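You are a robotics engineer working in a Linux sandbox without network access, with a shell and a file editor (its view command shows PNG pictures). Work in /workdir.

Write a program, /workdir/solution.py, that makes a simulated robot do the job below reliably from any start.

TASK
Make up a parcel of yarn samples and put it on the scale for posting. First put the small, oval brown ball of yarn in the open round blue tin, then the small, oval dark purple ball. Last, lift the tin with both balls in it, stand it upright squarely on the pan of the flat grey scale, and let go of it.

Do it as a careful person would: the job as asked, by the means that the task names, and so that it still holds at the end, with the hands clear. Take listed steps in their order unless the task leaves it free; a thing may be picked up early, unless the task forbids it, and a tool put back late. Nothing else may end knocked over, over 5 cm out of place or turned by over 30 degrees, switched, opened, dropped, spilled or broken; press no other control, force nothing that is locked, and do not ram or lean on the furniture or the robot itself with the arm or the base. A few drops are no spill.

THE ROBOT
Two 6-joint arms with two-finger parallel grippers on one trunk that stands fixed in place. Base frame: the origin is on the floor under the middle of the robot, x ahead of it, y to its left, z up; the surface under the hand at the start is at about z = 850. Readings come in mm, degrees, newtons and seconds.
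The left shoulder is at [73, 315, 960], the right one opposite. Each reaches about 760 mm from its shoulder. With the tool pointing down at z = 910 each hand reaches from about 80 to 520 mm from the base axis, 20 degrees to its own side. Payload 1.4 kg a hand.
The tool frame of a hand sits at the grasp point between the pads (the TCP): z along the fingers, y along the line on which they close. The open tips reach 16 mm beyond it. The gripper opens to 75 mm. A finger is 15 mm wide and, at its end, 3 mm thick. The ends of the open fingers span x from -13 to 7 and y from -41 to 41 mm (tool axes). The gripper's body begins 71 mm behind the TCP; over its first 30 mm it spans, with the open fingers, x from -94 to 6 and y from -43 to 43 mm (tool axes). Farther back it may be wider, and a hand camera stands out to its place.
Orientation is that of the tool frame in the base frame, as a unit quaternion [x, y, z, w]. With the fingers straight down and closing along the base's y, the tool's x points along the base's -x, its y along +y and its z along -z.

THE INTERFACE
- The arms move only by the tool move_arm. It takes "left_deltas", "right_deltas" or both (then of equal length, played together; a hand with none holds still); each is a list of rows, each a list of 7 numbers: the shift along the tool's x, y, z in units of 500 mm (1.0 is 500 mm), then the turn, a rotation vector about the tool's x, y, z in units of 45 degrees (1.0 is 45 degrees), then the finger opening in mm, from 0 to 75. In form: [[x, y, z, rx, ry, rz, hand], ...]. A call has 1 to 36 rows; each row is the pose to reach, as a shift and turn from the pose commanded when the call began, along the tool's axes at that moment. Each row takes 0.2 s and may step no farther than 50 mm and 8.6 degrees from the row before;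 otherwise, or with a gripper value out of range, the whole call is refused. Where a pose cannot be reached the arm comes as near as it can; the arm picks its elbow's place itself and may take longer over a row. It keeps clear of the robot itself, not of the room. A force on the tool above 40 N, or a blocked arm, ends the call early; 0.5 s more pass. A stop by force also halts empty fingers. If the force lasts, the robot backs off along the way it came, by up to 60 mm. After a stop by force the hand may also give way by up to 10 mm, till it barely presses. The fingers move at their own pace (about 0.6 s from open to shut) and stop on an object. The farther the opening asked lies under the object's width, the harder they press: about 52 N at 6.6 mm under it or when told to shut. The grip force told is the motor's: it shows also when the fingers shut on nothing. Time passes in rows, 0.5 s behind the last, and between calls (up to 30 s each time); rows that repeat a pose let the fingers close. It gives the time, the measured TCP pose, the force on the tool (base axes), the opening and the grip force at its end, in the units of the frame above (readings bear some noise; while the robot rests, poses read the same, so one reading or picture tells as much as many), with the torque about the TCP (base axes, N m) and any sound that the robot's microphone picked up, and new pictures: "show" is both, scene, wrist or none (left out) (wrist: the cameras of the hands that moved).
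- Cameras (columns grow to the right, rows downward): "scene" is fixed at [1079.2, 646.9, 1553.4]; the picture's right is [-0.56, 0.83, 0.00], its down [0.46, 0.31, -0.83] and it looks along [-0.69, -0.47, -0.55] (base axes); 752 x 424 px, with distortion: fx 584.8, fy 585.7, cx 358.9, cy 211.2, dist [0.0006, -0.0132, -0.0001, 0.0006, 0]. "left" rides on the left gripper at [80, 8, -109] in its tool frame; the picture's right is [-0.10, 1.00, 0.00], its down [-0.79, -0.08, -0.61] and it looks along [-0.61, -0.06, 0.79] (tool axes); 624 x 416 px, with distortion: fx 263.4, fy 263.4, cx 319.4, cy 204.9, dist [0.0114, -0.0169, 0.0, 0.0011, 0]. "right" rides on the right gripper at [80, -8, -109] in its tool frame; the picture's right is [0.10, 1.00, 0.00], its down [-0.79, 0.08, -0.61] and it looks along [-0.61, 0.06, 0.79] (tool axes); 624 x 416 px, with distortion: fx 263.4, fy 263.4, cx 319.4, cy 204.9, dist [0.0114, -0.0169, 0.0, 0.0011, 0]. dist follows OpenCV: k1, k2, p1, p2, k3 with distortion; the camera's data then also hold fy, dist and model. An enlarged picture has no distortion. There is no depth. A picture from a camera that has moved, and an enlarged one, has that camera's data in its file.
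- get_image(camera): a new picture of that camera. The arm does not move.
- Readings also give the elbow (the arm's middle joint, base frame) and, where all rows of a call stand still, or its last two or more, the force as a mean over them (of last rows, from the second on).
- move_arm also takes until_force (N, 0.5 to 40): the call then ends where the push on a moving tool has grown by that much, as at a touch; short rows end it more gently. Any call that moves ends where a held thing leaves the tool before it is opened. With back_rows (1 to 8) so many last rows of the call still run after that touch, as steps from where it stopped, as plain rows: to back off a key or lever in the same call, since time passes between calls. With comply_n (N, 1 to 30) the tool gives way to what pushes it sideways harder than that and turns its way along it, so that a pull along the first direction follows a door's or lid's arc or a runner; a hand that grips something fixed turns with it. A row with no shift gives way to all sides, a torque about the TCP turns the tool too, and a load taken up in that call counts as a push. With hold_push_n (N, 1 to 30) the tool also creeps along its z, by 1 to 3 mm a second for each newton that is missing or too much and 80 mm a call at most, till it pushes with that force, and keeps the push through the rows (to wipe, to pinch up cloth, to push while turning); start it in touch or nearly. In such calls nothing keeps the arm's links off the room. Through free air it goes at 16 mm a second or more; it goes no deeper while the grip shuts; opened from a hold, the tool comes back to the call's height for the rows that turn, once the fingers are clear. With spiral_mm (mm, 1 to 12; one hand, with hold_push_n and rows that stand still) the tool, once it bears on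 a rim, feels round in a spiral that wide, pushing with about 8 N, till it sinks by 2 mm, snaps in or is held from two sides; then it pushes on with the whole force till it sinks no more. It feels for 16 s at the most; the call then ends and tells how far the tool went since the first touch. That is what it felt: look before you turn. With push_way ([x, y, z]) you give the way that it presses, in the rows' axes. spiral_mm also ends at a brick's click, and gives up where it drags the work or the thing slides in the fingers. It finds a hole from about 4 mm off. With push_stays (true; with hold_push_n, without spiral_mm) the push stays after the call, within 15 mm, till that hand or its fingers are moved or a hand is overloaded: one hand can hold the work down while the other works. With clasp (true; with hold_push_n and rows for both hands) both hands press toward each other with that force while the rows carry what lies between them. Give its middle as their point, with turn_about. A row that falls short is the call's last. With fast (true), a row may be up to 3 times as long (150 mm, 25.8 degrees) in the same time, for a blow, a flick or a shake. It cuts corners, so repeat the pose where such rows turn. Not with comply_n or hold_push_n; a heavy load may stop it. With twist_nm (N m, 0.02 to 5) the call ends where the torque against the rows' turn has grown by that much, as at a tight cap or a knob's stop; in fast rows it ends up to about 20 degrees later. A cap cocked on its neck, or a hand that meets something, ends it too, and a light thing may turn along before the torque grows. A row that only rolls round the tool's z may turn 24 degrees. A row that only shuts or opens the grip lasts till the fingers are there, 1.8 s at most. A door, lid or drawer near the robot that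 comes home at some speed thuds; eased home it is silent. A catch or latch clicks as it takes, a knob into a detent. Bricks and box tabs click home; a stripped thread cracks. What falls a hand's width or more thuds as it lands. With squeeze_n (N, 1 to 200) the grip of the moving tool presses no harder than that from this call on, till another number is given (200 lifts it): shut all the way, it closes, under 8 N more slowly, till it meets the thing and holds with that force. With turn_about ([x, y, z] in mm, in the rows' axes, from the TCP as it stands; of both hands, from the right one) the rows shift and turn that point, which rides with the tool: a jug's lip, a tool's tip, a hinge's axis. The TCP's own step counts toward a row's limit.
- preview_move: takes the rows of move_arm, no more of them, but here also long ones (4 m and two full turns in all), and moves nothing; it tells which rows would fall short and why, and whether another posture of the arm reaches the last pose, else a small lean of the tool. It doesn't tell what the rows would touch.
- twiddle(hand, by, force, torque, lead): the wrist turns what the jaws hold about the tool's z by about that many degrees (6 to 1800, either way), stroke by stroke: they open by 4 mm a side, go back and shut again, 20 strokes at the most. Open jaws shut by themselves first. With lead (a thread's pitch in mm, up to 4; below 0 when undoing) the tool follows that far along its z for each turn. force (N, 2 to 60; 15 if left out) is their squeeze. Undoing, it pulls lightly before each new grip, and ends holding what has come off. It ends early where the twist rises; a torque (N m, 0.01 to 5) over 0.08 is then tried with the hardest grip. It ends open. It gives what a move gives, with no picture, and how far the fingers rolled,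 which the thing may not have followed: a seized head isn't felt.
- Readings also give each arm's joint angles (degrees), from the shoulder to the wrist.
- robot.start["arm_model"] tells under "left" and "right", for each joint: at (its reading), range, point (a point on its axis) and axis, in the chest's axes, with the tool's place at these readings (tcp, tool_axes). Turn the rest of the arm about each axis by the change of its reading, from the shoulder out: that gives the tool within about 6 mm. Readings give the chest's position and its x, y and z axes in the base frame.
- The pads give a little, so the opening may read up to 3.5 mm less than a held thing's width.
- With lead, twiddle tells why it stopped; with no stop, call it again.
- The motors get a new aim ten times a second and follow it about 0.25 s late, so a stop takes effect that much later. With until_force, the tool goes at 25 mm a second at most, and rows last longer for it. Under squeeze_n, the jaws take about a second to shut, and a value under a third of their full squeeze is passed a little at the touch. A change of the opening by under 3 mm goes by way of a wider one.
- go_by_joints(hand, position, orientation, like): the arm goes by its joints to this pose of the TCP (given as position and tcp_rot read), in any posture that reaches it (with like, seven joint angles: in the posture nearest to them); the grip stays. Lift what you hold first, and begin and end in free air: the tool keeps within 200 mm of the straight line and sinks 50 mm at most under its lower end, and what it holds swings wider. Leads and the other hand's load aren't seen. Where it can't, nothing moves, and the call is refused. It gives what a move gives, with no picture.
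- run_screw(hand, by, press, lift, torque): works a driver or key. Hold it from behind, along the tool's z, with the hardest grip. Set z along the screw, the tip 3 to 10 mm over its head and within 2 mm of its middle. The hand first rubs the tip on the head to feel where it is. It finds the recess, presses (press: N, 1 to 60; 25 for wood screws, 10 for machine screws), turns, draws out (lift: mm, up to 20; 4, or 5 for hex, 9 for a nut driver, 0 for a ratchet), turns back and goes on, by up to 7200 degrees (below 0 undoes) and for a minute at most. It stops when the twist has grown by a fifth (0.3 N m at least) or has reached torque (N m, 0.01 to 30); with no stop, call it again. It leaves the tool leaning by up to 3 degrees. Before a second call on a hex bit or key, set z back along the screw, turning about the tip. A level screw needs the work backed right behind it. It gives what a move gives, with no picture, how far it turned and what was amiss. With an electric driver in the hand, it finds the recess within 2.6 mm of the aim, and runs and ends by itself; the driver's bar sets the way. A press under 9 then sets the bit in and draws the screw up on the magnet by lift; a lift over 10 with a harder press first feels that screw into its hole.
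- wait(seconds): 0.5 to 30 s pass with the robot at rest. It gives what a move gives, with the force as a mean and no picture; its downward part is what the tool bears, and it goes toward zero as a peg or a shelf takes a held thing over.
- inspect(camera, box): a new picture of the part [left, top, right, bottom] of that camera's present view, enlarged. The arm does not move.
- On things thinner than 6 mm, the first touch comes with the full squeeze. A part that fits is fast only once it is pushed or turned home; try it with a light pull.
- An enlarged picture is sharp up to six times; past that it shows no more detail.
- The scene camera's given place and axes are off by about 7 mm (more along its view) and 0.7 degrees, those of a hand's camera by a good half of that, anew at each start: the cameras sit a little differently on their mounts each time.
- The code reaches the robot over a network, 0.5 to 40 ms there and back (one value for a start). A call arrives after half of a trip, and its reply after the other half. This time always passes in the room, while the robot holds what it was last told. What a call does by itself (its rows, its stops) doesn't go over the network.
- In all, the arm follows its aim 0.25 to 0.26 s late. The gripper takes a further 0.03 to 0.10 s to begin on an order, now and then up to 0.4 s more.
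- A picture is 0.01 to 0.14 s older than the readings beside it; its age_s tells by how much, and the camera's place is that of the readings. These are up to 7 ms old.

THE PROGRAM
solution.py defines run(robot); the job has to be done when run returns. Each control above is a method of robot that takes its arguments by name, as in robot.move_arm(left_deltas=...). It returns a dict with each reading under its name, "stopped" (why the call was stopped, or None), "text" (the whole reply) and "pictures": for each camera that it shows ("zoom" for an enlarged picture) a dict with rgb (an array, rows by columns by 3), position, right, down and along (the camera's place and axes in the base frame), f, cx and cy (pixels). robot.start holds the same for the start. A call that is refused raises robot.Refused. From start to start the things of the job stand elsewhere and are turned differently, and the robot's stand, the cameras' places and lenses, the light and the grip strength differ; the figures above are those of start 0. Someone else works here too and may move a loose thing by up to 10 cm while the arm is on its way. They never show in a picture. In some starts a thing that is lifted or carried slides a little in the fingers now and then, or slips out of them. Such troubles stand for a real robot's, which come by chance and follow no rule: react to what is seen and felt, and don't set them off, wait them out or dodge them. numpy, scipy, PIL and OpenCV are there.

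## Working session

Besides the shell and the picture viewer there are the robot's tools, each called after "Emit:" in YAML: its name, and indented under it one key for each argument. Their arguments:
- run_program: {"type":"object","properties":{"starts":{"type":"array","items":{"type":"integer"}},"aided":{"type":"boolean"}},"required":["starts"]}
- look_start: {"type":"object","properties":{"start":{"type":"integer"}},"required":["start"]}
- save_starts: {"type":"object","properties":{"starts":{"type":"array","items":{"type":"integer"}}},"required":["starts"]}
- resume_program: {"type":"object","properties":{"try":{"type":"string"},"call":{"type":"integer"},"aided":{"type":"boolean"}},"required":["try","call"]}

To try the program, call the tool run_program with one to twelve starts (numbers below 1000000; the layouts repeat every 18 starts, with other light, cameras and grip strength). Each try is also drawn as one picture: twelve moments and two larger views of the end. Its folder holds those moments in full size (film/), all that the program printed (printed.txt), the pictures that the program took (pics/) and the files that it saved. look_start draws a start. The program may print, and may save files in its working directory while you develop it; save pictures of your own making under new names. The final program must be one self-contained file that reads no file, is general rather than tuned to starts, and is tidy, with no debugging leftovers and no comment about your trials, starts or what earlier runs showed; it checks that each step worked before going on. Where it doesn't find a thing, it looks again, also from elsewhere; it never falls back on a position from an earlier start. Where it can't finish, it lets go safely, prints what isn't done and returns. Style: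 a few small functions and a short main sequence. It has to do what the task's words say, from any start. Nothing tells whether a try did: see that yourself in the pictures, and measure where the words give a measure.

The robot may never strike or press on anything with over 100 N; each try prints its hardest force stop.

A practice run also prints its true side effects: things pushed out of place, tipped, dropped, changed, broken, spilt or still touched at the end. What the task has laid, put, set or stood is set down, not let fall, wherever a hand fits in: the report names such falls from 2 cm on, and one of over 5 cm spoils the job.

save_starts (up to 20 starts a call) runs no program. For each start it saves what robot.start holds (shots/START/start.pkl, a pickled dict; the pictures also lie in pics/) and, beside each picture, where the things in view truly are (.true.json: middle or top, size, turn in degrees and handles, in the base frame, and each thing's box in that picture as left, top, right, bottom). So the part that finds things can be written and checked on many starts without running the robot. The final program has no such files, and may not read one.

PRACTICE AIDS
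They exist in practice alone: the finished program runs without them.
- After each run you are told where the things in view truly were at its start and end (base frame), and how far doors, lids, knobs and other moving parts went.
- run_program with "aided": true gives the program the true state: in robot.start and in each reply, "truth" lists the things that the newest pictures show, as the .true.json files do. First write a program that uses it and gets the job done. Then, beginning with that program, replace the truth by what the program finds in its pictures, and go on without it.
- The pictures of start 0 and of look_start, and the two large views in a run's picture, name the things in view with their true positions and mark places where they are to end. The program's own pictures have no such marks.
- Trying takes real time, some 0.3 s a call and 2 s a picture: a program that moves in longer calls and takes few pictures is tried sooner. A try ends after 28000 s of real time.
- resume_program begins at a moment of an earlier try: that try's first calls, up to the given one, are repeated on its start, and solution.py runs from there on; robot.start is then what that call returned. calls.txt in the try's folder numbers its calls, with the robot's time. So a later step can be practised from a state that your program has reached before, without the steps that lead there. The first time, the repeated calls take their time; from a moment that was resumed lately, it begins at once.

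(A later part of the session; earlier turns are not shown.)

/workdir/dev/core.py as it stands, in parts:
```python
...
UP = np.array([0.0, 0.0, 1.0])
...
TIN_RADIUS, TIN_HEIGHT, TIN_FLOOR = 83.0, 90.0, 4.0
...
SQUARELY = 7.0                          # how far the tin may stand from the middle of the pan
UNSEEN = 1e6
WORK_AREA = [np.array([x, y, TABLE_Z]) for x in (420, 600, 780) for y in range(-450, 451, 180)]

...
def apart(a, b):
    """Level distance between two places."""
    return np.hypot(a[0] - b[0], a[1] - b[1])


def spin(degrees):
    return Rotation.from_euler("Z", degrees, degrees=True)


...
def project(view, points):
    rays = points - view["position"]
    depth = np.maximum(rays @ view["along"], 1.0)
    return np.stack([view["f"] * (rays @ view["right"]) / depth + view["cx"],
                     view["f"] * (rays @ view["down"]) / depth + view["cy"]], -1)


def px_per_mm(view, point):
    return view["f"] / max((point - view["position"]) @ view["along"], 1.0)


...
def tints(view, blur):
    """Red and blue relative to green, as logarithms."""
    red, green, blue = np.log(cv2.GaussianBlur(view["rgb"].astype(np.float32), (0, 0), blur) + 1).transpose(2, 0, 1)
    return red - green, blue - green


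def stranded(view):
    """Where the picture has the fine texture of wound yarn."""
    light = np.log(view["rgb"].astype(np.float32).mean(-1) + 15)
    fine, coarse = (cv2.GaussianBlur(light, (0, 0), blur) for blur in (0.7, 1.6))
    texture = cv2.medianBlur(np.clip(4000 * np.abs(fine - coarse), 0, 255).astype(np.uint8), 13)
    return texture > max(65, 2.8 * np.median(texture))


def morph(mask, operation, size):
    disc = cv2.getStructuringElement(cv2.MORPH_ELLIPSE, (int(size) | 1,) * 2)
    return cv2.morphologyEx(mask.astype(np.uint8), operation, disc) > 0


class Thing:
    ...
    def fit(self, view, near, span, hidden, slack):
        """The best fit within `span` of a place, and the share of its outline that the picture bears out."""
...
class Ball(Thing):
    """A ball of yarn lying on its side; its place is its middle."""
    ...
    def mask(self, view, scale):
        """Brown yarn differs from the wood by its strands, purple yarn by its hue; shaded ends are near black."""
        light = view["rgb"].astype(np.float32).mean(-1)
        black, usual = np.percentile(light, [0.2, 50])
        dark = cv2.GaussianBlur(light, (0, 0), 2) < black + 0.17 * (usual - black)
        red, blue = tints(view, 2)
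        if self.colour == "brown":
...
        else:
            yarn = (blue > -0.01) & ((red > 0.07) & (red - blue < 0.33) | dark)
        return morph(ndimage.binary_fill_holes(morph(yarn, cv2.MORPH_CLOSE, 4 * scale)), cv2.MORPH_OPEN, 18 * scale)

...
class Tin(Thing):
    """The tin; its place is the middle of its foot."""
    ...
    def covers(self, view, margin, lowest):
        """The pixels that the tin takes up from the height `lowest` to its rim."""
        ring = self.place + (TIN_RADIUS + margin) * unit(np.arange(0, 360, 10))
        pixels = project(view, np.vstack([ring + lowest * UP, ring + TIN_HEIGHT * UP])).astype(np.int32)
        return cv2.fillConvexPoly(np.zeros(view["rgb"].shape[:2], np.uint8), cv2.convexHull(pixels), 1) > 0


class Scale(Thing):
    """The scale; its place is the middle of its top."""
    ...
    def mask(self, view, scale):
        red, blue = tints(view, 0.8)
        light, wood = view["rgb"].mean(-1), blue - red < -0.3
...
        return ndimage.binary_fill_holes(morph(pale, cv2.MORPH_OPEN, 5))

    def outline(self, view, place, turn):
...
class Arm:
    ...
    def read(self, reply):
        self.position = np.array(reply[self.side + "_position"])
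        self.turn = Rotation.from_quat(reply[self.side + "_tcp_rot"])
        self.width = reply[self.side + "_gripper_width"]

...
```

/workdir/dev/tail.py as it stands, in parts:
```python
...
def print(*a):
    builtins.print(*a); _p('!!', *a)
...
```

```bash
cd /workdir && python3 dev/sum.py '010*' | cut -c1-420; echo; awk '/right scale near/{f=1} f' runs/010_start6/full.txt | grep -v "yarn ball" | cut -c1-150 | head -75
```

```text
010_start11 tin at ['498,-194,913', '480,-187,913'] | low: ['#24 r scale 0.64', '#26 r scale 0.54', '#28 r scale 0.5', '#30 r scale 0.5', '#32 r scale 0.5', '#47 r scale 0.57', '#48 r scale 0.42', '#49 r scale 0.45', '#50 r scale 0.47', '#51 r scale 0.44', '#52 r scale 0.42', '#53 r scale 0.39', '#54 r scale 0.44', '#55 r scale 0.45', '#56 r scale 0.59', '#57 r scale 0.47', '#58 l scale 0.52', '#59 r scale 0.52', '#6
010_start12 tin at ['566,-255,913', '553,-249,913'] | low: [] | 
010_start13 tin at ['568,-257,913', '557,-251,913', '562,-252,913'] | low: [] | 
010_start14 tin at ['533,-197,913', '504,-199,913'] | low: [] | 
010_start16 tin at ['663,-254,913', '655,-251,913'] | low: [] | 
010_start18 tin at ['567,-159,913', '556,-154,913'] | low: [] | 
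010_start20 tin at ['572,-249,913', '550,-253,913'] | low: ['#3 s brown ball 0.67', '#4 l brown ball 0.73', '#6 l tin 0.7', '#26 r tin 0.67'] | 10:MOVED sample tin (468, -29, 895)->(402, -20, 895)
010_start22 tin at ['567,-254,913', '556,-250,913'] | low: [] | 117:TEXT ["right hand out of reach, approached as far as the arm can: row 1 (row 1: the arm can't take that pose f
010_start4 tin at ['574,-249,913', '553,-248,913'] | low: ['#3 s brown ball 0.71'] | 
010_start5 tin at [] | low: [] | 
010_start6 tin at ['618,-206,913', '565,-212,913'] | low: ['#28 r tin 0.74', '#29 r scale 0.72', '#31 r scale 0.68', '#32 r scale 0.51', '#33 s scale 0.69', '#34 r scale 0.56', '#35 s scale 0.67', '#36 r scale 0.64', '#53 r scale 0.58', '#54 r scale 0.55', '#55 r scale 0.58', '#56 r scale 0.53', '#57 r scale 0.56', '#58 r scale 0.5', '#59 r scale 0.59', '#60 r scale 0.55', '#61 r scale 0.69', '#62 r scale 0.66', '#63
010_start8 tin at ['567,-196,913'] | low: [] | 

   see#23 right scale near [598,-202,868] 90 -> [595,-201,876] [1.4,-1.3,-1.4] 0.89 OK ERR[5,-1,8]
   see#24 right scale near [598,-202,868] 90 -> [592,-204,873] [0.1,-0.1,-1.6] 0.92 OK ERR[2,-4,5]
155-160 r [390,-56,1010] hd 36 tilt 25 err [0,-2,-2] F [0,0,-1] w 74.9
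   see#25 right tin near [482,12,855] 90 -> [486,24,853] [-1.0,2.2,-0.0] 0.95 OK ERR[3,-1,3]
160-163 r [406,35,1010] hd 82 tilt 40 err [0,0,3] F [-6,-3,-3] w 49.9
163-164 r [406,35,983] hd 82 tilt 40 err [1,2,1] F [2,0,2] w 49.9
164-166 r [406,35,923] hd 82 tilt 40 err [-2,1,3] F [1,1,3] w 49.9
   grip 0 2.8 [403,36,926]
      TEXT [] stopped in row 1 (right hand): the held thing left the tool; the commanded pose is now the measured one
168-171 r [418,44,997] hd 82 tilt 40 err [-4,-1,-11] F [0,0,0] w 0.1
!! the right arm stopped: stopped in row 1 (right hand): the held thing left the tool; the commanded pose is now the measured one
   grip 50 49.5 [414,42,985]
172-173 r [414,42,1010] hd 82 tilt 39 err [0,0,5] F [-6,-4,-2] w 49.5
173-176 r [395,-46,1010] hd 37 tilt 25 err [2,3,-7] F [4,2,1] w 49.5
   see#26 right tin near [486,24,853] 90 -> [486,21,852] [-1.3,2.1,0.0] 1.0 OK ERR[5,-4,2]
176-179 r [479,-225,1010] hd 10 tilt 25 err [-4,-2,4] F [-6,0,-3] w 49.5
   see#27 right scale near [592,-204,873] 90 -> [592,-207,872] [0.3,0.3,-1.9] 0.89 OK ERR[2,-7,4]
179-184 r [406,33,1010] hd 82 tilt 40 err [3,-3,3] F [-4,-4,-3] w 49.5
184-186 r [406,33,982] hd 82 tilt 40 err [0,2,0] F [1,1,1] w 49.5
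186-188 r [406,33,922] hd 82 tilt 40 err [0,0,0] F [-2,-1,1] w 49.5
      TRUTH sample tin [481,25,895] -> [483,22,897] 155.0 1
   grip 0 4.8 [402,34,922]
      TRUTH sample tin [483,22,897] -> [484,19,942] 154.0 4
      TRUTH sample tin [484,19,942] -> [490,24,942] 155.0 2
      TRUTH sample tin [490,24,942] -> [492,26,956] 155.0 2
      TRUTH sample tin [492,26,956] -> [496,29,976] 155.0 3
190-195 r [418,42,996] hd 82 tilt 40 err [-2,-1,3] F [-4,-3,-7] w 4.8
      TRUTH sample tin [496,29,976] -> [614,-195,979] 127.0 3
      TRUTH sample tin [614,-195,979] -> [616,-202,977] 127.0 2
195-202 r [550,-161,996] hd 54 tilt 40 err [2,3,4] F [-2,0,-3] w 4.8
      TRUTH sample tin [616,-202,977] -> [617,-206,930] 127.0 2
202-204 r [550,-161,957] hd 54 tilt 40 err [3,0,-3] F [3,0,-2] w 4.8
      TRUTH sample tin [617,-206,930] -> [623,-206,917] 127.0 3
   push [558,-161,939] F [2,1,2] t 207.9 t: 207.9
      TRUTH sample tin [622,-205,918] -> [617,-206,917] 127.0 3
208-211 r [550,-161,939] hd 54 tilt 40 err [2,0,0] F [6,1,0] w 4.8
      TRUTH sample tin [617,-206,917] -> [618,-206,913] 127.0 0
   grip 50 49.4 [552,-162,938]
212-214 r [550,-161,1002] hd 54 tilt 40 err [3,-1,8] F [-5,-1,-3] w 49.4
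214-217 r [502,-227,1010] hd 9 tilt 25 err [0,2,-2] F [-2,0,-2] w 49.4
   see#28 right tin near [616,-208,872] 90 -> [621,-214,866] [-0.4,3.5,0.0] 0.74 OK ERR[3,-8,-2]
217-218 r [479,-227,1010] hd 10 tilt 25 err [1,-2,0] F [5,0,2] w 49.4
   see#29 right scale near [592,-207,872] 90 -> [565,-233,880] [-1.3,-1.9,-92.3] 0.72 OK ERR[-25,-33,12]
218-222 r [556,-166,1010] hd 54 tilt 40 err [-1,-1,7] F [-9,-2,-4] w 49.4
222-223 r [556,-166,996] hd 54 tilt 40 err [0,0,5] F [0,0,2] w 49.4
223-225 r [556,-166,936] hd 54 tilt 40 err [1,1,-3] F [2,1,2] w 49.4
      TRUTH sample tin [618,-206,913] -> [619,-211,916] 125.0 2
   grip 0 5.4 [555,-164,932]
      TRUTH sample tin [619,-211,916] -> [618,-212,959] 125.0 4
      TRUTH sample tin [618,-212,959] -> [626,-213,960] 125.0 2
      TRUTH sample tin [626,-213,960] -> [628,-212,970] 125.0 2
      TRUTH sample tin [628,-212,970] -> [632,-212,992] 125.0 4
226-231 r [571,-164,1004] hd 54 tilt 40 err [-3,1,5] F [-3,0,-9] w 5.4
      TRUTH sample tin [632,-212,992] -> [564,-215,981] 126.0 3
      TRUTH sample tin [564,-215,981] -> [563,-212,983] 126.0 3
231-234 r [499,-163,1004] hd 55 tilt 40 err [-1,-1,-4] F [3,0,-5] w 5.4
      TRUTH sample tin [563,-212,983] -> [567,-209,961] 126.0 3
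234-236 r [499,-163,965] hd 55 tilt 40 err [3,1,11] F [4,0,-1] w 5.4
      TRUTH sample tin [567,-209,961] -> [571,-208,921] 126.0 4
   push [506,-161,936] F [-1,1,-2] t 239.8 t: 239.8
      TRUTH sample tin [571,-208,921] -> [570,-209,918] 126.0 4
      TRUTH sample tin [568,-209,918] -> [563,-210,916] 126.0 3
240-243 r [499,-163,936] hd 55 tilt 40 err [-1,0,-2] F [2,0,-4] w 5.4
      TRUTH sample tin [563,-210,916] -> [565,-212,913] 126.0 0
      TEXT ['heard: click'] None
   grip 50 49.6 [504,-162,945]
244-246 r [499,-163,1010] hd 55 tilt 40 err [4,0,8] F [-2,-1,-2] w 49.6
246-249 r [452,-229,1010] hd 10 tilt 25 err [0,3,-3] F [3,1,2] w 49.6
   see#30 right tin near [566,-209,880] 90 -> [567,-219,865] [-0.5,4.3,-0.0] 0.83 OK ERR[2,-7,-3]
249-250 r [451,-248,1010] hd 8 tilt 25 err [1,1,3] F [4,1,1] w 49.6
   see#31 right scale near [565,-233,880] 90 -> [629,-323,883] [3.1,1.8,1.2] 0.68 OK ERR[39,-123,15]
250-252 r [514,-318,1010] hd -2 tilt 25 err [-4,-2,6] F [-7,0,-3] w 49.6
   see#32 right scale near [629,-323,883] 90 -> [708,-404,887] [-0.5,3.3,-77.6] 0.51 no 
252-258 r [204,-505,1010] hd -55 tilt 20 err [3,-1,-1] F [3,-1,2] w 49.6
   see#33 scene scale near [600,-270,868] 100 -> [599,-201,861] [1.1,-3.1,-0.1] 0.69 OK ERR[9,-1,-7]
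```

```bash
cd /workdir && awk '/right scale near/{f=1} f' runs/010_start11/full.txt | grep -v "yarn ball" | cut -c1-150 | head -50
```

```text
   see#19 right scale near [495,-199,868] 90 -> [481,-207,857] [-3.8,-2.1,4.2] 0.87 OK ERR[-9,-7,-11]
   see#20 right scale near [495,-199,868] 90 -> [476,-197,854] [-1.0,0.4,3.7] 0.94 OK ERR[-14,3,-14]
157-162 r [383,-31,1010] hd 40 tilt 25 err [1,-1,2] F [-4,-3,-2] w 75.2
   see#21 right tin near [472,43,845] 90 -> [459,23,835] [-2.8,5.7,-0.0] 0.92 OK ERR[-11,-11,-15]
162-165 r [364,-224,1010] hd 14 tilt 25 err [4,3,-1] F [3,2,2] w 75.2
   see#22 right scale near [476,-197,854] 90 -> [477,-198,853] [-1.1,0.2,3.7] 0.94 OK ERR[-13,2,-15]
165-170 r [375,25,1010] hd 84 tilt 22 err [-2,-3,6] F [1,2,2] w 49.9
170-171 r [386,35,972] hd 84 tilt 22 err [0,0,2] F [1,-1,1] w 49.9
171-175 r [386,35,912] hd 84 tilt 22 err [-1,0,-2] F [4,4,0] w 49.9
      TRUTH sample tin [470,34,895] -> [462,35,895] -90.0 0
   grip 0 5.2 [391,37,911]
      TRUTH sample tin [462,35,895] -> [444,29,938] -90.0 3
      TRUTH sample tin [444,29,938] -> [451,36,959] -90.0 3
      TRUTH sample tin [451,36,959] -> [454,39,976] -90.0 5
      TRUTH sample tin [454,39,976] -> [457,41,964] -89.0 3
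176-181 r [390,41,977] hd 84 tilt 25 err [-2,0,-1] F [-5,-4,-6] w 5.2
      TRUTH sample tin [457,41,964] -> [498,-184,959] -115.0 4
      TRUTH sample tin [498,-184,959] -> [495,-189,970] -115.0 5
181-187 r [432,-154,977] hd 58 tilt 25 err [1,2,-1] F [3,1,-3] w 5.2
      TRUTH sample tin [495,-189,970] -> [493,-192,940] -115.0 5
187-189 r [432,-154,938] hd 58 tilt 25 err [0,-1,8] F [0,0,-3] w 5.2
      TRUTH sample tin [493,-192,940] -> [496,-194,920] -116.0 5
   push [434,-155,925] F [0,1,2] t 192.7 t: 192.7
193-194 r [432,-154,925] hd 58 tilt 25 err [2,-1,0] F [2,1,2] w 5.2
      TRUTH sample tin [496,-194,920] -> [498,-194,913] -116.0 0
   grip 50 49.7 [444,-153,928]
195-197 r [432,-154,983] hd 58 tilt 25 err [5,-1,-6] F [0,-1,-2] w 49.7
197-198 r [437,-155,1010] hd 59 tilt 25 err [0,0,5] F [-3,-1,-2] w 49.7
198-200 r [389,-223,1010] hd 13 tilt 25 err [1,2,1] F [3,1,2] w 49.7
   see#23 right tin near [501,-197,853] 90 -> [483,-194,843] [-1.9,8.7,0.0] 0.77 OK ERR[-15,0,-25]
200-202 r [365,-225,1010] hd 14 tilt 25 err [0,-1,0] F [2,0,0] w 49.7
   see#24 right scale near [477,-198,853] 90 -> [450,-226,856] [-0.7,2.4,-86.4] 0.64 no 
202-207 r [203,-505,1010] hd -55 tilt 20 err [-5,5,0] F [-1,3,-2] w 49.7
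   see#25 scene scale near [420,-270,868] 100 -> [494,-198,876] [1.9,0.8,-0.2] 0.8 OK ERR[4,2,8]
207-213 r [382,-224,1010] hd 13 tilt 25 err [-1,-5,1] F [-3,-1,-2] w 49.7
   see#26 right scale near [494,-198,868] 90 -> [536,-288,866] [-1.0,2.4,29.7] 0.54 no 
213-218 r [203,-505,1010] hd -55 tilt 20 err [4,3,-2] F [-1,2,-2] w 49.7
   see#27 scene scale near [420,-90,868] 100 -> [494,-197,876] [2.8,1.4,-0.4] 0.77 OK ERR[4,3,8]
218-224 r [383,-224,1010] hd 13 tilt 25 err [-1,-5,2] F [1,0,0] w 49.7
   see#28 right scale near [494,-197,868] 90 -> [513,-286,873] [0.2,0.1,15.3] 0.5 no 
224-229 r [203,-505,1010] hd -55 tilt 20 err [4,3,-3] F [0,1,-1] w 49.7
   see#29 scene scale near [600,-270,868] 100 -> [495,-198,878] [1.7,0.5,-0.3] 0.8 OK ERR[5,2,10]
229-235 r [383,-224,1010] hd 13 tilt 25 err [-3,-5,0] F [-4,-1,-2] w 49.7
   see#30 right scale near [495,-198,868] 90 -> [454,-219,864] [-4.0,0.2,-81.3] 0.5 no 
235-240 r [203,-505,1010] hd -55 tilt 20 err [6,3,-3] F [-1,4,-2] w 49.7
   see#31 scene scale near [600,-90,868] 100 -> [495,-198,878] [1.8,0.5,-0.2] 0.8 OK ERR[5,2,10]
240-246 r [383,-224,1010] hd 13 tilt 25 err [0,-6,0] F [-1,-1,-1] w 49.7
   see#32 right scale near [495,-198,868] 90 -> [451,-225,871] [0.8,0.5,-78.0] 0.5 no 
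246-251 r [203,-505,1010] hd -55 tilt 20 err [1,3,-3] F [0,2,-1] w 49.7
   see#33 scene scale near [420,-450,868] 100 -> [499,-391,868] [-0.1,-0.2,-90.5] 0.48 no 
```

```bash
cd /workdir && python3 dev/show2.py dev/a.png 3 0.7 010_start6:24,28,29,31,33 010_start11:20,21,23,24; grep -n "scale.* OK" runs/010_start11/full.txt | awk 'NR>8' | cut -c1-140 | tail -12; grep "grip 0" -B12 runs/010_start11/full.txt | tail -30 | grep -v "yarn ball" | cut -c1-140
```

```text
358:   see#152 scene scale near [420,-270,868] 100 -> [494,-198,876] [1.9,0.9,-0.2] 0.8 OK ERR[4,2,8]
362:   see#154 scene scale near [600,-270,868] 100 -> [495,-198,878] [1.7,0.5,-0.3] 0.8 OK ERR[5,2,10]
366:   see#156 scene scale near [420,-90,868] 100 -> [494,-197,876] [2.7,1.4,-0.4] 0.77 OK ERR[4,3,8]
370:   see#158 scene scale near [600,-90,868] 100 -> [495,-198,878] [1.8,0.5,-0.2] 0.8 OK ERR[5,2,10]
434:   see#194 scene scale near [420,-270,868] 100 -> [494,-198,876] [2.1,0.9,-0.3] 0.8 OK ERR[4,2,8]
438:   see#196 scene scale near [600,-270,868] 100 -> [495,-198,878] [1.7,0.5,-0.3] 0.8 OK ERR[5,2,10]
442:   see#198 scene scale near [420,-90,868] 100 -> [495,-197,876] [2.7,1.2,-0.4] 0.77 OK ERR[5,3,8]
446:   see#200 scene scale near [600,-90,868] 100 -> [495,-198,878] [1.7,0.7,-0.2] 0.8 OK ERR[5,2,10]
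481:   see#224 right scale near [780,-90,868] 90 -> [765,-85,868] [7.2,1.2,27.2] 0.66 OK ERR[275,115,0]
582:   see#237 right scale near [765,-85,868] 90 -> [669,-179,865] [-3.4,2.8,-88.5] 0.68 OK ERR[179,21,-3]
587:   see#240 scene scale near [600,-90,868] 100 -> [495,-199,879] [1.4,-0.1,-0.4] 1.0 OK ERR[5,1,11]
589:   see#241 right scale near [495,-199,868] 90 -> [473,-196,854] [-2.2,2.6,3.6] 0.81 OK ERR[-17,4,-14]
      TRUTH sample tin [470,34,895] -> [462,35,895] -90.0 0
   grip 0 5.2 [391,37,911]
--
1046-1051 r [489,-419,1010] hd -16 tilt 25 err [-5,-1,1] F [-4,0,-2] w 49.7
   see#221 right scale near [600,-450,868] 90 -> [602,-449,867] [-0.5,-1.5,15.8] 0.39 no 
1051-1054 r [555,-279,1010] hd 2 tilt 25 err [0,0,5] F [1,-1,1] w 49.7
   see#222 right scale near [780,-270,868] 90 -> [721,-364,863] [-1.0,-4.0,-17.4] 0.45 no 
1054-1061 r [342,6,1010] hd 47 tilt 25 err [-1,-1,-4] F [-3,-3,-2] w 49.7
   see#223 right scale near [420,90,868] 90 -> [395,190,869] [6.4,2.4,0.1] 0.42 no 
1061-1066 r [535,-161,1010] hd 16 tilt 25 err [-2,4,7] F [-2,0,1] w 49.7
   see#224 right scale near [780,-90,868] 90 -> [765,-85,868] [7.2,1.2,27.2] 0.66 OK ERR[275,115,0]
1066-1070 r [436,-130,1010] hd 44 tilt 43 err [1,-1,0] F [-1,-1,-2] w 49.7
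1070-1072 r [436,-130,978] hd 44 tilt 43 err [-1,2,2] F [-3,-2,1] w 49.7
1072-1074 r [436,-130,918] hd 44 tilt 43 err [2,0,3] F [0,0,2] w 49.7
      TRUTH sample tin [498,-194,913] -> [485,-188,914] -122.0 1
   grip 0 7.2 [442,-132,920]
--
1121-1127 r [364,-208,1010] hd 17 tilt 25 err [-2,-4,0] F [-2,-2,-2] w 50.3
   see#229 right tin near [474,-175,850] 90 -> [472,-185,835] [-1.4,1.4,0.0] 0.5 no 
1127-1132 r [203,-505,1010] hd -55 tilt 20 err [4,5,-2] F [-2,2,-3] w 50.3
   see#230 scene tin near [780,-270,850] 100 -> [680,-370,850] [0.0,0.0,0.0] 0.0 no 
   see#231 scene tin near [600,90,850] 100 -> [557,170,848] [2.9,-0.1,0.0] 0.19 no 
   see#232 scene tin near [600,-270,850] 100 -> [478,-176,850] [14.7,10.1,0.0] 0.79 OK ERR[-2,11,-18]
1132-1138 r [368,-209,1010] hd 17 tilt 25 err [-1,-7,0] F [-4,-1,-2] w 50.3
   see#233 right tin near [478,-176,850] 90 -> [465,-185,845] [-1.5,7.7,-0.0] 0.81 OK ERR[-15,2,-23]
1138-1141 r [416,-127,1010] hd 46 tilt 44 err [2,1,4] F [3,0,2] w 50.3
1141-1142 r [416,-127,981] hd 46 tilt 44 err [2,2,3] F [0,0,1] w 50.3
1142-1147 r [416,-127,921] hd 46 tilt 44 err [2,1,1] F [0,0,1] w 50.2
      TRUTH sample tin [479,-186,913] -> [463,-186,915] -131.0 1
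   grip 0 6.6 [421,-130,924]
```

View /workdir/dev/a.png

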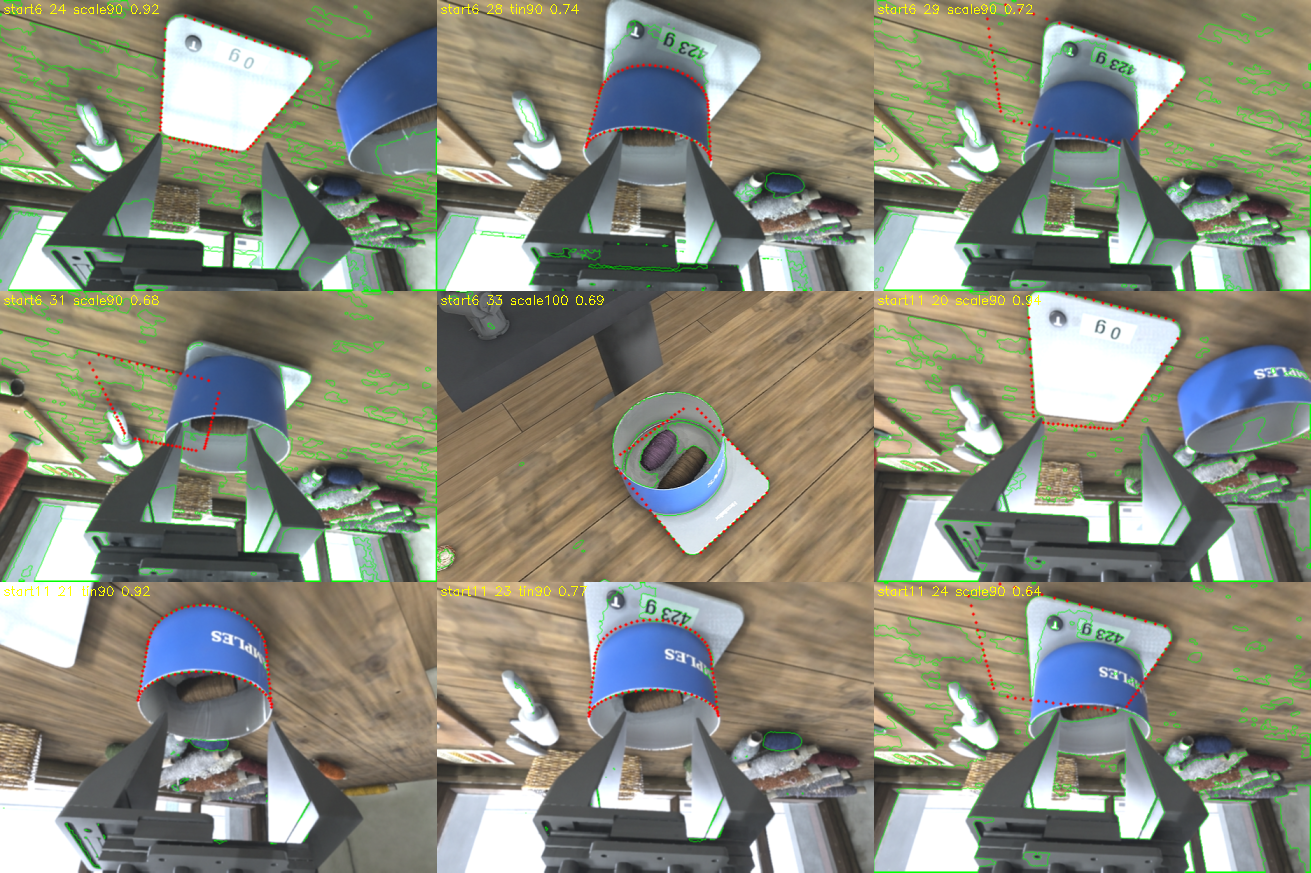

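```bash
cd /workdir && cat > dev/t_cast.py <<'E'
import sys,pickle,glob,re; sys.path.insert(0,'dev')
from core import *
np.set_printoptions(suppress=True,precision=2,linewidth=220)
def hull(v,pts): return cv2.fillConvexPoly(np.zeros(v['rgb'].shape[:2],np.uint8),cv2.convexHull(project(v,pts).astype(np.int32)),1)>0
def box(p,yaw,a,b): return p+spin(yaw).apply([[a,b,0],[-a,b,0],[-a,-b,0],[a,-b,0]])
seen=set()
for run in sorted(glob.glob('runs/0[01][079]_*')):
    st=run.split('start')[1]
    if st in seen: continue
    seen.add(st); log=pickle.load(open(run+'/log2.pkl','rb'))
    e=[e for e in log if e['cam']=='right' and e['tag']=='scale90'][1]; v=e['view']; q=e['fits'][0]['pose']
    r,b=tints(v,1.2); c=b-r; L=v['rgb'].mean(-1)
    ins=hull(v,box(q[:3],q[5],100,75)); ring=hull(v,box(q[:3],q[5],140,115))&~hull(v,box(q[:3],q[5],122,97))&(c<.3)
    tcp=np.array(e['last']['right_position']); R=Rotation.from_quat(e['last']['right_tcp_rot'])
    body=hull(v,tcp+R.apply([[6,40,-60],[6,-40,-60],[6,40,-75],[6,-40,-75]]))
    s=f"{st:>3} med {np.median(c):.2f} p30 {np.percentile(c,30):.2f} ring {np.percentile(c[ring],[50,90])} L {np.percentile(L[ring],[50,90]).round()} scale {np.median(c[ins]):.2f} L {np.median(L[ins]):.0f} body {np.median(c[body]):.2f}"
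    e=[e for e in log if e['cam']=='right' and e['tag']=='tin90' and e['truth']['sample tin']['centre'][2]>910]
    if e:
        e=e[0]; v=e['view']; t=Tin(); t.place=e['fits'][0]['pose'][:3]; r,b=tints(v,1.2); c=b-r; L=v['rgb'].mean(-1)
        ins=hull(v,box(q[:3],q[5],100,75))&~t.covers(v,6,-4); wall=t.covers(v,-6,6)&~t.covers(v,5,TIN_HEIGHT)
        s+=f" | shade {np.percentile(c[ins],[5,50,95])} L {np.percentile(L[ins],[15,50]).round()} wall {np.percentile(c[wall],[15,50])} L {np.median(L[wall]):.0f}"
    print(s)
E
python3 dev/t_cast.py
```

```text
 21 med -0.25 p30 -0.44 ring [-0.47 -0.4 ] L [ 94. 107.] scale 0.00 L 208 body -0.02 | shade [-0.    0.01  0.08] L [ 91. 119.] wall [0.5  0.66] L 69
 23 med -0.23 p30 -0.47 ring [-0.51 -0.45] L [ 92. 104.] scale -0.03 L 190 body -0.17 | shade [-0.06 -0.03 -0.01] L [ 95. 117.] wall [0.54 0.63] L 73
 27 med -0.19 p30 -0.44 ring [-0.48 -0.42] L [112. 132.] scale -0.01 L 254 body -0.10 | shade [-0.06 -0.04 -0.  ] L [102. 124.] wall [0.35 0.59] L 81
 28 med -0.36 p30 -0.56 ring [-0.59 -0.54] L [86. 99.] scale -0.10 L 157 body -0.18 | shade [-0.14 -0.12 -0.09] L [106. 118.] wall [0.67 0.76] L 76
 32 med -0.18 p30 -0.41 ring [-0.45 -0.39] L [103. 121.] scale 0.01 L 212 body -0.07 | shade [-0.02  0.01  0.04] L [ 83. 107.] wall [0.59 0.68] L 74
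 34 med -0.24 p30 -0.54 ring [-0.6  -0.54] L [115. 131.] scale -0.08 L 246 body -0.13 | shade [-0.15 -0.13 -0.07] L [ 80. 109.] wall [0.22 0.53] L 64
 11 med 0.02 p30 -0.27 ring [-0.33 -0.29] L [104. 124.] scale 0.13 L 214 body 0.07 | shade [0.12 0.14 0.18] L [135. 152.] wall [0.55 0.93] L 109
 12 med -0.25 p30 -0.55 ring [-0.59 -0.55] L [73. 92.] scale -0.10 L 153 body -0.21 | shade [-0.14 -0.12 -0.08] L [109. 122.] wall [0.6  0.67] L 80
 13 med -0.28 p30 -0.45 ring [-0.47 -0.41] L [ 97. 115.] scale 0.01 L 229 body -0.06 | shade [-0.02  0.    0.05] L [ 81. 122.] wall [0.48 0.72] L 65
 14 med -0.25 p30 -0.51 ring [-0.54 -0.5 ] L [109. 129.] scale -0.05 L 236 body -0.15 | shade [-0.1  -0.08 -0.05] L [113. 141.] wall [0.61 0.66] L 82
 16 med -0.21 p30 -0.44 ring [-0.47 -0.42] L [ 87. 104.] scale -0.01 L 210 body -0.03 | shade [-0.02 -0.01  0.03] L [ 96. 132.] wall [0.29 0.61] L 70
 18 med -0.23 p30 -0.43 ring [-0.47 -0.42] L [ 91. 111.] scale -0.01 L 222 body -0.06 | shade [-0.03 -0.01  0.04] L [103. 133.] wall [0.62 0.75] L 84
 20 med -0.33 p30 -0.53 ring [-0.56 -0.5 ] L [123. 147.] scale -0.00 L 255 body -0.15 | shade [-0.14 -0.11 -0.06] L [106. 135.] wall [0.56 0.65] L 78
 22 med -0.12 p30 -0.36 ring [-0.39 -0.33] L [102. 121.] scale 0.05 L 243 body -0.04 | shade [0.05 0.07 0.11] L [ 94. 131.] wall [0.6 0.7] L 73
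  4 med -0.35 p30 -0.50 ring [-0.52 -0.47] L [ 91. 107.] scale -0.03 L 221 body -0.12 | shade [-0.07 -0.04 -0.02] L [100. 138.] wall [0.52 0.62] L 73
  5 med -0.23 p30 -0.37 ring [-0.39 -0.33] L [ 95. 112.] scale 0.05 L 230 body -0.03 | shade [0.06 0.07 0.11] L [ 84. 125.] wall [0.59 0.7 ] L 68
  6 med 0.01 p30 -0.26 ring [-0.3  -0.24] L [ 89. 107.] scale 0.15 L 216 body 0.10 | shade [0.13 0.15 0.2 ] L [ 92. 128.] wall [0.74 0.86] L 67
  8 med -0.22 p30 -0.44 ring [-0.48 -0.42] L [100. 118.] scale 0.02 L 217 body -0.11 | shade [-0.01  0.01  0.04] L [122. 144.] wall [0.7  0.77] L 84
```

```bash
cd /workdir && cat > dev/t_cast2.py <<'E'
import sys,pickle,glob,re; sys.path.insert(0,'dev')
from core import *
np.set_printoptions(suppress=True,precision=2,linewidth=220)
def raw(view, blur):
    red, green, blue = np.log(cv2.GaussianBlur(view["rgb"].astype(np.float32), (0, 0), blur) + 1).transpose(2, 0, 1)
    return red - green, blue - green
def hull(v,pts): return cv2.fillConvexPoly(np.zeros(v['rgb'].shape[:2],np.uint8),cv2.convexHull(project(v,pts).astype(np.int32)),1)>0
def box(p,yaw,a,b): return p+spin(yaw).apply([[a,b,0],[-a,b,0],[-a,-b,0],[a,-b,0]])
seen=set(); D={}
for run in sorted(glob.glob('runs/0[01][079]_*')):
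    st=run.split('start')[1]
    log=pickle.load(open(run+'/log2.pkl','rb'))[:30]
    for e in log:
        key=(e['cam'],e['tag'])
        if (st,key) in seen or ('fits' in e and e['fits'][0]['share']<.75): continue
        seen.add((st,key)); v=e['view']; r,b=raw(v,1.5); c=b-r
        wood=np.abs(c-np.percentile(c,25))<.08; w=np.array([np.median(r[wood]),np.median(b[wood])])
        if 'fits' in e:
            q=e['fits'][0]['pose']
            if 'scale' in e['tag']: m=hull(v,box(q[:3],q[5],100,75))
            elif 'ball' in e['tag']: m=hull(v,box(q[:3]+15*UP,q[5],20,10))
            else:
                t=Tin(); t.place=q[:3]; m=t.covers(v,-20,TIN_HEIGHT)
        else:
            t=Tin(); t.place=e['tin']; m=t.covers(v,-10,TIN_HEIGHT)
        x=np.array([np.median(r[m]),np.median(b[m])])
        D.setdefault(key,[]).append(np.r_[w,x,x-w,wood.mean()])
for k,a in sorted(D.items()):
    a=np.array(a); print(f"{k[0]:5} {k[1]:15} n{len(a)} wood",a[:,:2].mean(0),a[:,:2].std(0),'thing',a[:,2:4].mean(0),a[:,2:4].std(0),'diff',a[:,4:6].mean(0),a[:,4:6].std(0),'c-diff range',np.array([(a[:,5]-a[:,4]).min(),(a[:,5]-a[:,4]).max()]),'share',a[:,6].min().round(2))
E
python3 dev/t_cast2.py
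```

```text
Traceback (most recent call last):
  File "/workdir/dev/t_cast2.py", line 25, in <module>
    t=Tin(); t.place=e['tin']; m=t.covers(v,-10,TIN_HEIGHT)
                     ~^^^^^^^
KeyError: 'tin'
```

```bash
cd /workdir && sed -i "s/if (st,key) in seen or/if e['tag']=='held' or (st,key) in seen or/" dev/t_cast2.py && python3 dev/t_cast2.py
```

```text
left  brown ball25    n18 wood [ 0.19 -0.27] [0.03 0.04] thing [ 0.2  -0.26] [0.03 0.04] diff [0.01 0.02] [0.   0.01] c-diff range [-0.01  0.04] share 0.55
left  brown ball90    n16 wood [ 0.19 -0.27] [0.03 0.04] thing [ 0.2  -0.25] [0.03 0.04] diff [0.01 0.02] [0.   0.01] c-diff range [0.   0.03] share 0.51
left  inside brown    n18 wood [ 0.19 -0.26] [0.03 0.04] thing [ 0.03 -0.05] [0.03 0.03] diff [-0.16  0.21] [0.01 0.02] c-diff range [0.29 0.43] share 0.17
left  inside purple   n18 wood [ 0.19 -0.27] [0.03 0.04] thing [ 0.03 -0.05] [0.03 0.04] diff [-0.16  0.22] [0.01 0.02] c-diff range [0.28 0.44] share 0.15
left  purple ball25   n18 wood [ 0.19 -0.27] [0.03 0.04] thing [0.25 0.16] [0.03 0.03] diff [0.06 0.43] [0.01 0.02] c-diff range [0.34 0.39] share 0.53
left  purple ball90   n18 wood [ 0.19 -0.28] [0.03 0.04] thing [0.25 0.16] [0.03 0.03] diff [0.06 0.44] [0.01 0.02] c-diff range [0.37 0.41] share 0.51
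left  tin90           n18 wood [ 0.19 -0.27] [0.03 0.03] thing [ 0.02 -0.05] [0.03 0.04] diff [-0.17  0.22] [0.01 0.02] c-diff range [0.35 0.45] share 0.35
right scale90         n18 wood [ 0.19 -0.27] [0.05 0.04] thing [-0.   -0.01] [0.04 0.03] diff [-0.19  0.26] [0.02 0.01] c-diff range [0.42 0.54] share 0.32
right tin14           n12 wood [ 0.19 -0.28] [0.03 0.03] thing [ 0.03 -0.04] [0.03 0.03] diff [-0.17  0.24] [0.01 0.01] c-diff range [0.38 0.42] share 0.37
right tin90           n18 wood [ 0.19 -0.27] [0.04 0.04] thing [ 0.04 -0.05] [0.04 0.04] diff [-0.16  0.22] [0.01 0.01] c-diff range [0.33 0.43] share 0.37
scene brown ball100   n16 wood [ 0.19 -0.27] [0.04 0.03] thing [ 0.19 -0.25] [0.04 0.04] diff [0.01 0.02] [0.01 0.01] c-diff range [-0.02  0.06] share 0.47
scene purple ball100  n17 wood [ 0.19 -0.28] [0.04 0.05] thing [0.26 0.18] [0.05 0.04] diff [0.07 0.46] [0.01 0.01] c-diff range [0.35 0.41] share 0.5
scene scale100        n18 wood [ 0.19 -0.28] [0.04 0.04] thing [-0.01 -0.02] [0.03 0.04] diff [-0.2   0.27] [0.01 0.01] c-diff range [0.44 0.49] share 0.49
scene tin100          n17 wood [ 0.19 -0.28] [0.04 0.04] thing [ 0.01 -0.04] [0.04 0.04] diff [-0.17  0.24] [0.01 0.01] c-diff range [0.38 0.45] share 0.46
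```

```bash
cd /workdir && python3 - <<'E'
s=open('dev/core.py').read()
def rep(a,b):
    global s
    assert s.count(a)==1,(a,s.count(a))
    s=s.replace(a,b)
rep('''    """Red and blue relative to green, as logarithms."""
    red, green, blue = np.log(cv2.GaussianBlur(view["rgb"].astype(np.float32), (0, 0), blur) + 1).transpose(2, 0, 1)
    return red - green, blue - green
''','''    """Red and blue relative to green, as logarithms; the wooden table tells the camera's colour cast."""
    red, green, blue = np.log(cv2.GaussianBlur(view["rgb"].astype(np.float32), (0, 0), blur) + 1).transpose(2, 0, 1)
    wood = np.abs(blue - red - np.percentile(blue - red, 22)) < 0.08
    return [tint - np.median(tint[wood]) + usual for tint, usual in zip((red - green, blue - green), WOOD_TINTS)]
''')
rep("UNSEEN = 1e6\n","WOOD_TINTS = (0.19, -0.27)              # red and blue of the table under white light\nUNSEEN = 1e6\n")
rep('''        light, wood = view["rgb"].mean(-1), blue - red < -0.3
        pale = ~wood & (blue - red < 0.16) & (light > 0.9 * np.median(light[wood] if wood.any() else light))
        return ndimage.binary_fill_holes(morph(pale, cv2.MORPH_OPEN, 5))
''','''        light, wood = view["rgb"].mean(-1), blue - red < -0.23
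        pale = ~wood & (blue - red < 0.2) & (light > 0.8 * np.median(light[wood]))
        return morph(ndimage.binary_fill_holes(morph(pale, cv2.MORPH_OPEN, 3)), cv2.MORPH_OPEN, 8 * scale)
''')
rep('''yarn = stranded(view) & (blue < -0.05) & (red > 0.05) & (red < 0.42) | dark & (blue < 0.01)''','''yarn = stranded(view) & (blue < -0.05) & (red > 0.05) & (red < 0.42) | dark & (blue < 0.01)''')
open('dev/core.py','w').write(s)
E
cat > dev/t_all2.py <<'E'
import sys,pickle,glob,re,time; sys.path.insert(0,'dev')
from core import *
from multiprocessing import Pool
np.set_printoptions(suppress=True,precision=1,linewidth=200)
TH={'tin':Tin(),'scale':Scale(),'brown ball':Ball('brown',90,21,.3),'purple ball':Ball('purple',67,20.3,.4)}
N={'brown ball': 'walnut yarn ball', 'purple ball': 'damson yarn ball', 'tin': 'sample tin', 'scale': 'yarn scale'}
pat=sys.argv[1]
def job(run):
    log=pickle.load(open(run+'/log2.pkl','rb'))[:75]; out=[]; tin=Tin()
    for i,e in enumerate(log):
        for f in e.get('fits',[]):
            if f['name']=='tin' and f['share']>.6: tin.place=f['pose'][:3]
            if not re.search(pat,e['cam']+' '+e['tag']): continue
            T=e['truth'].get(N[f['name']]); th=TH[f['name']]; v=e['view']
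            c=np.array(T['centre'])+{'tin': -45, 'scale': 9}.get(f['name'], 0) * UP if T else np.zeros(3)
            on=f['name']=='scale' and apart(tin.place,c)<250 and e['cam']!='scene'
            q,sh=th.fit(v,f['near'],f['span'],tin.covers(v,4,0) if on else [],th.slack*((1,1,1,.01,.01,1) if f['span']==14 else 1))
            out.append(dict(run=run[5:],i=i,cam=e['cam'],tag=e['tag'],old=f['share'],olderr=f['pose'][:3]-c,sh=sh,err=q[:3]-c,q=q,oldq=f['pose'],inside=np.abs(f['near']-c)[:2].max()<f['span']-10,on=bool(apart(tin.place,c)<100 if f['name']=='scale' else c[2]>860)))
    return out
runs=sorted(r for g in sys.argv[2:] for r in glob.glob('runs/'+g))
R=sum(Pool(2).map(job,runs,1),[]); pickle.dump(R,open('/tmp/R.pkl','wb')); G={}
for r in R:
    r['good']=np.hypot(*r['err'][:2])<(45 if r['cam']=='scene' else 30) and ('scale' not in r['tag'] or abs((r['q'][5]+90)%180-90)<15)
    G.setdefault((r['cam'],r['tag'],r['on'] and 'ball' not in r['tag']),[]).append(r)
d=lambda r:f"{r['run'][2:3]+r['run'][9:]}#{r['i']}:{r['sh']:.2f}"
for k,a in sorted(G.items()):
    t=sorted((r for r in a if r['inside']),key=lambda r:r['sh']*r['good']); f=sorted((r for r in a if not r['good']),key=lambda r:-r['sh'])
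    print(*k,len(t),'worst true',[d(r)+('' if r['good'] else '!') for r in t[:4]],'best false',[d(r) for r in f[:3]],'tilt',np.array([r['q'][3:5] for r in t]).mean(0) if t else '',np.array([r['q'][3:5] for r in t]).std(0) if t else '')
E
time python3 dev/t_all2.py 'scale|tin' '009*' '010*'
```

```text
left scale90 True 0 worst true [] best false ['011#61:0.58', '011#64:0.53', '011#60:0.44'] tilt  
left tin90 False 105 worst true ['923#8:0.77', '05#6:0.79', '020#6:0.79', '016#6:0.80'] best false [] tilt [-0.2 -0.4] [0.8 0.9]
right scale90 False 35 worst true ['022#22:0.98', '05#20:0.98', '05#21:0.98', '921#24:1.00'] best false [] tilt [0.3 0.3] [1.  1.9]
right scale90 True 39 worst true ['011#47:0.28!', '011#66:0.47!', '011#67:0.38!', '06#34:0.59!'] best false ['06#34:0.59', '011#55:0.50', '06#62:0.50'] tilt [-0.3 -0. ] [1. 1.]
right tin14 True 1 worst true ['921#29:0.83'] best false [] tilt [0. 0.] [0. 0.]
right tin90 False 16 worst true ['06#25:0.82', '016#23:0.85', '923#25:0.86', '04#22:0.86'] best false [] tilt [0.  0.6] [0.7 1.2]
right tin90 True 27 worst true ['932#27:0.83', '014#22:0.83', '932#30:0.85', '016#27:0.86'] best false [] tilt [-0.2  2.1] [0.4 1.4]
scene scale100 False 2 worst true ['921#23:1.00', '016#20:1.00'] best false ['923#22:0.55', '923#20:0.44', '923#21:0.44'] tilt [-0.8  0.7] [1.  0.2]
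scene scale100 True 3 worst true ['06#33:0.36!', '011#25:0.80', '011#68:0.80'] best false ['011#34:0.52', '011#33:0.48', '011#43:0.47'] tilt [2.  1.1] [0.3 0.5]
scene tin100 False 9 worst true ['921#0:0.83', '923#2:0.89', '012#4:0.89', '011#0:0.92'] best false ['012#3:0.50', '012#2:0.33', '923#0:0.30'] tilt [-0.1 -1. ] [0.5 0.5]
scene tin100 True 1 worst true ['06#64:0.03!'] best false ['06#72:0.23', '06#74:0.17', '06#66:0.07'] tilt [ 0.2 -0. ] [0. 0.]
real	2m9.883s
user	3m37.905s
sys	0m4.436s
```

```bash
cd /workdir && time python3 dev/t_all2.py 'ball' '009*' '010*' 006_start19 '007_start2[78]' 007_start34; python3 - <<'E'
import sys,pickle,glob; sys.path.insert(0,'dev')
from core import *
np.set_printoptions(suppress=True,precision=2,linewidth=200)
def tex(view):
    light = np.log(view["rgb"].astype(np.float32).mean(-1) + 15)
    fine, coarse = (cv2.GaussianBlur(light, (0, 0), blur) for blur in (0.7, 1.6))
    return cv2.medianBlur(np.clip(4000 * np.abs(fine - coarse), 0, 255).astype(np.uint8), 13)
rows=[]
for run in sorted(glob.glob('runs/0[01][079]_*')):
    for i,e in enumerate(pickle.load(open(run+'/log2.pkl','rb'))):
        if e['tag'].startswith('inside'):
            view=e['view']; tin=Tin(); tin.place=e['tin']; T=tex(view)
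            mouth, scale = tin.covers(view, -10, TIN_HEIGHT), px_per_mm(view, tin.place)
            red, blue = (tint - np.median(tint[mouth]) for tint in tints(view, 2))
            m=morph((red>.07)&(blue<-.06)&mouth,cv2.MORPH_OPEN,12*scale); lab,n=ndimage.label(m)
            for k in range(1,n+1):
                x=lab==k; rows.append((run[5:],i,round(x.sum()/scale**2),np.median(red[x]).round(2),np.median(blue[x]).round(2),np.median(T[x]),np.median(T[mouth&~m]),round(scale,1)))
for r in sorted(rows,key=lambda r:r[5])[:9]: print(*r)
a=np.array([r[2:] for r in rows if r[5]>30],float); print(len(a),a.min(0),a.max(0))
E
```

```text
left brown ball25 False 17 worst true ['923#7:0.96', '728#5:0.98', '734#7:0.98', '727#9:1.00'] best false [] tilt [-0. -0.] [0. 0.]
left brown ball90 False 20 worst true ['020#4:0.73', '619#10:0.77', '923#6:0.85', '016#4:0.85'] best false [] tilt [-0. -0.] [0. 0.]
left purple ball25 False 14 worst true ['923#16:0.88', '05#13:0.90', '727#19:1.00', '728#15:1.00'] best false [] tilt [-0.  0.] [0. 0.]
left purple ball90 False 20 worst true ['923#15:0.92', '011#13:0.94', '619#20:1.00', '619#21:1.00'] best false [] tilt [0. 0.] [0. 0.]
scene brown ball100 False 7 worst true ['022#4:0.79', '727#7:0.85', '932#6:0.98', '011#4:0.98'] best false ['932#5:0.35', '011#3:0.35', '06#4:0.33'] tilt [-0.  0.] [0. 0.]
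scene purple ball100 False 6 worst true ['619#19:1.00', '727#17:1.00', '932#16:1.00', '018#14:1.00'] best false ['06#13:0.27', '727#15:0.25', '932#14:0.25'] tilt [ 0. -0.] [0. 0.]
009_start32 21 1277 0.11 -0.16 7.0 27.0 1.6
009_start23 19 2535 0.15 -0.15 70.0 14.0 1.5
007_start23 11 2367 0.16 -0.16 77.0 11.0 1.5
007_start23 21 2407 0.15 -0.16 78.0 14.0 1.5
009_start23 10 2530 0.16 -0.16 80.0 11.0 1.5
007_start28 9 2698 0.17 -0.17 95.0 12.0 1.6
007_start28 19 2615 0.17 -0.17 95.0 23.0 1.6
010_start4 17 2658 0.15 -0.15 98.0 16.0 1.5
010_start4 8 2627 0.16 -0.15 99.0 8.0 1.5
42 [1807.      0.12   -0.2    70.      8.      1.5 ] [4847.      0.18   -0.13  220.     27.      1.6 ]
real	1m50.197s
user	3m26.188s
sys	0m6.301s
```

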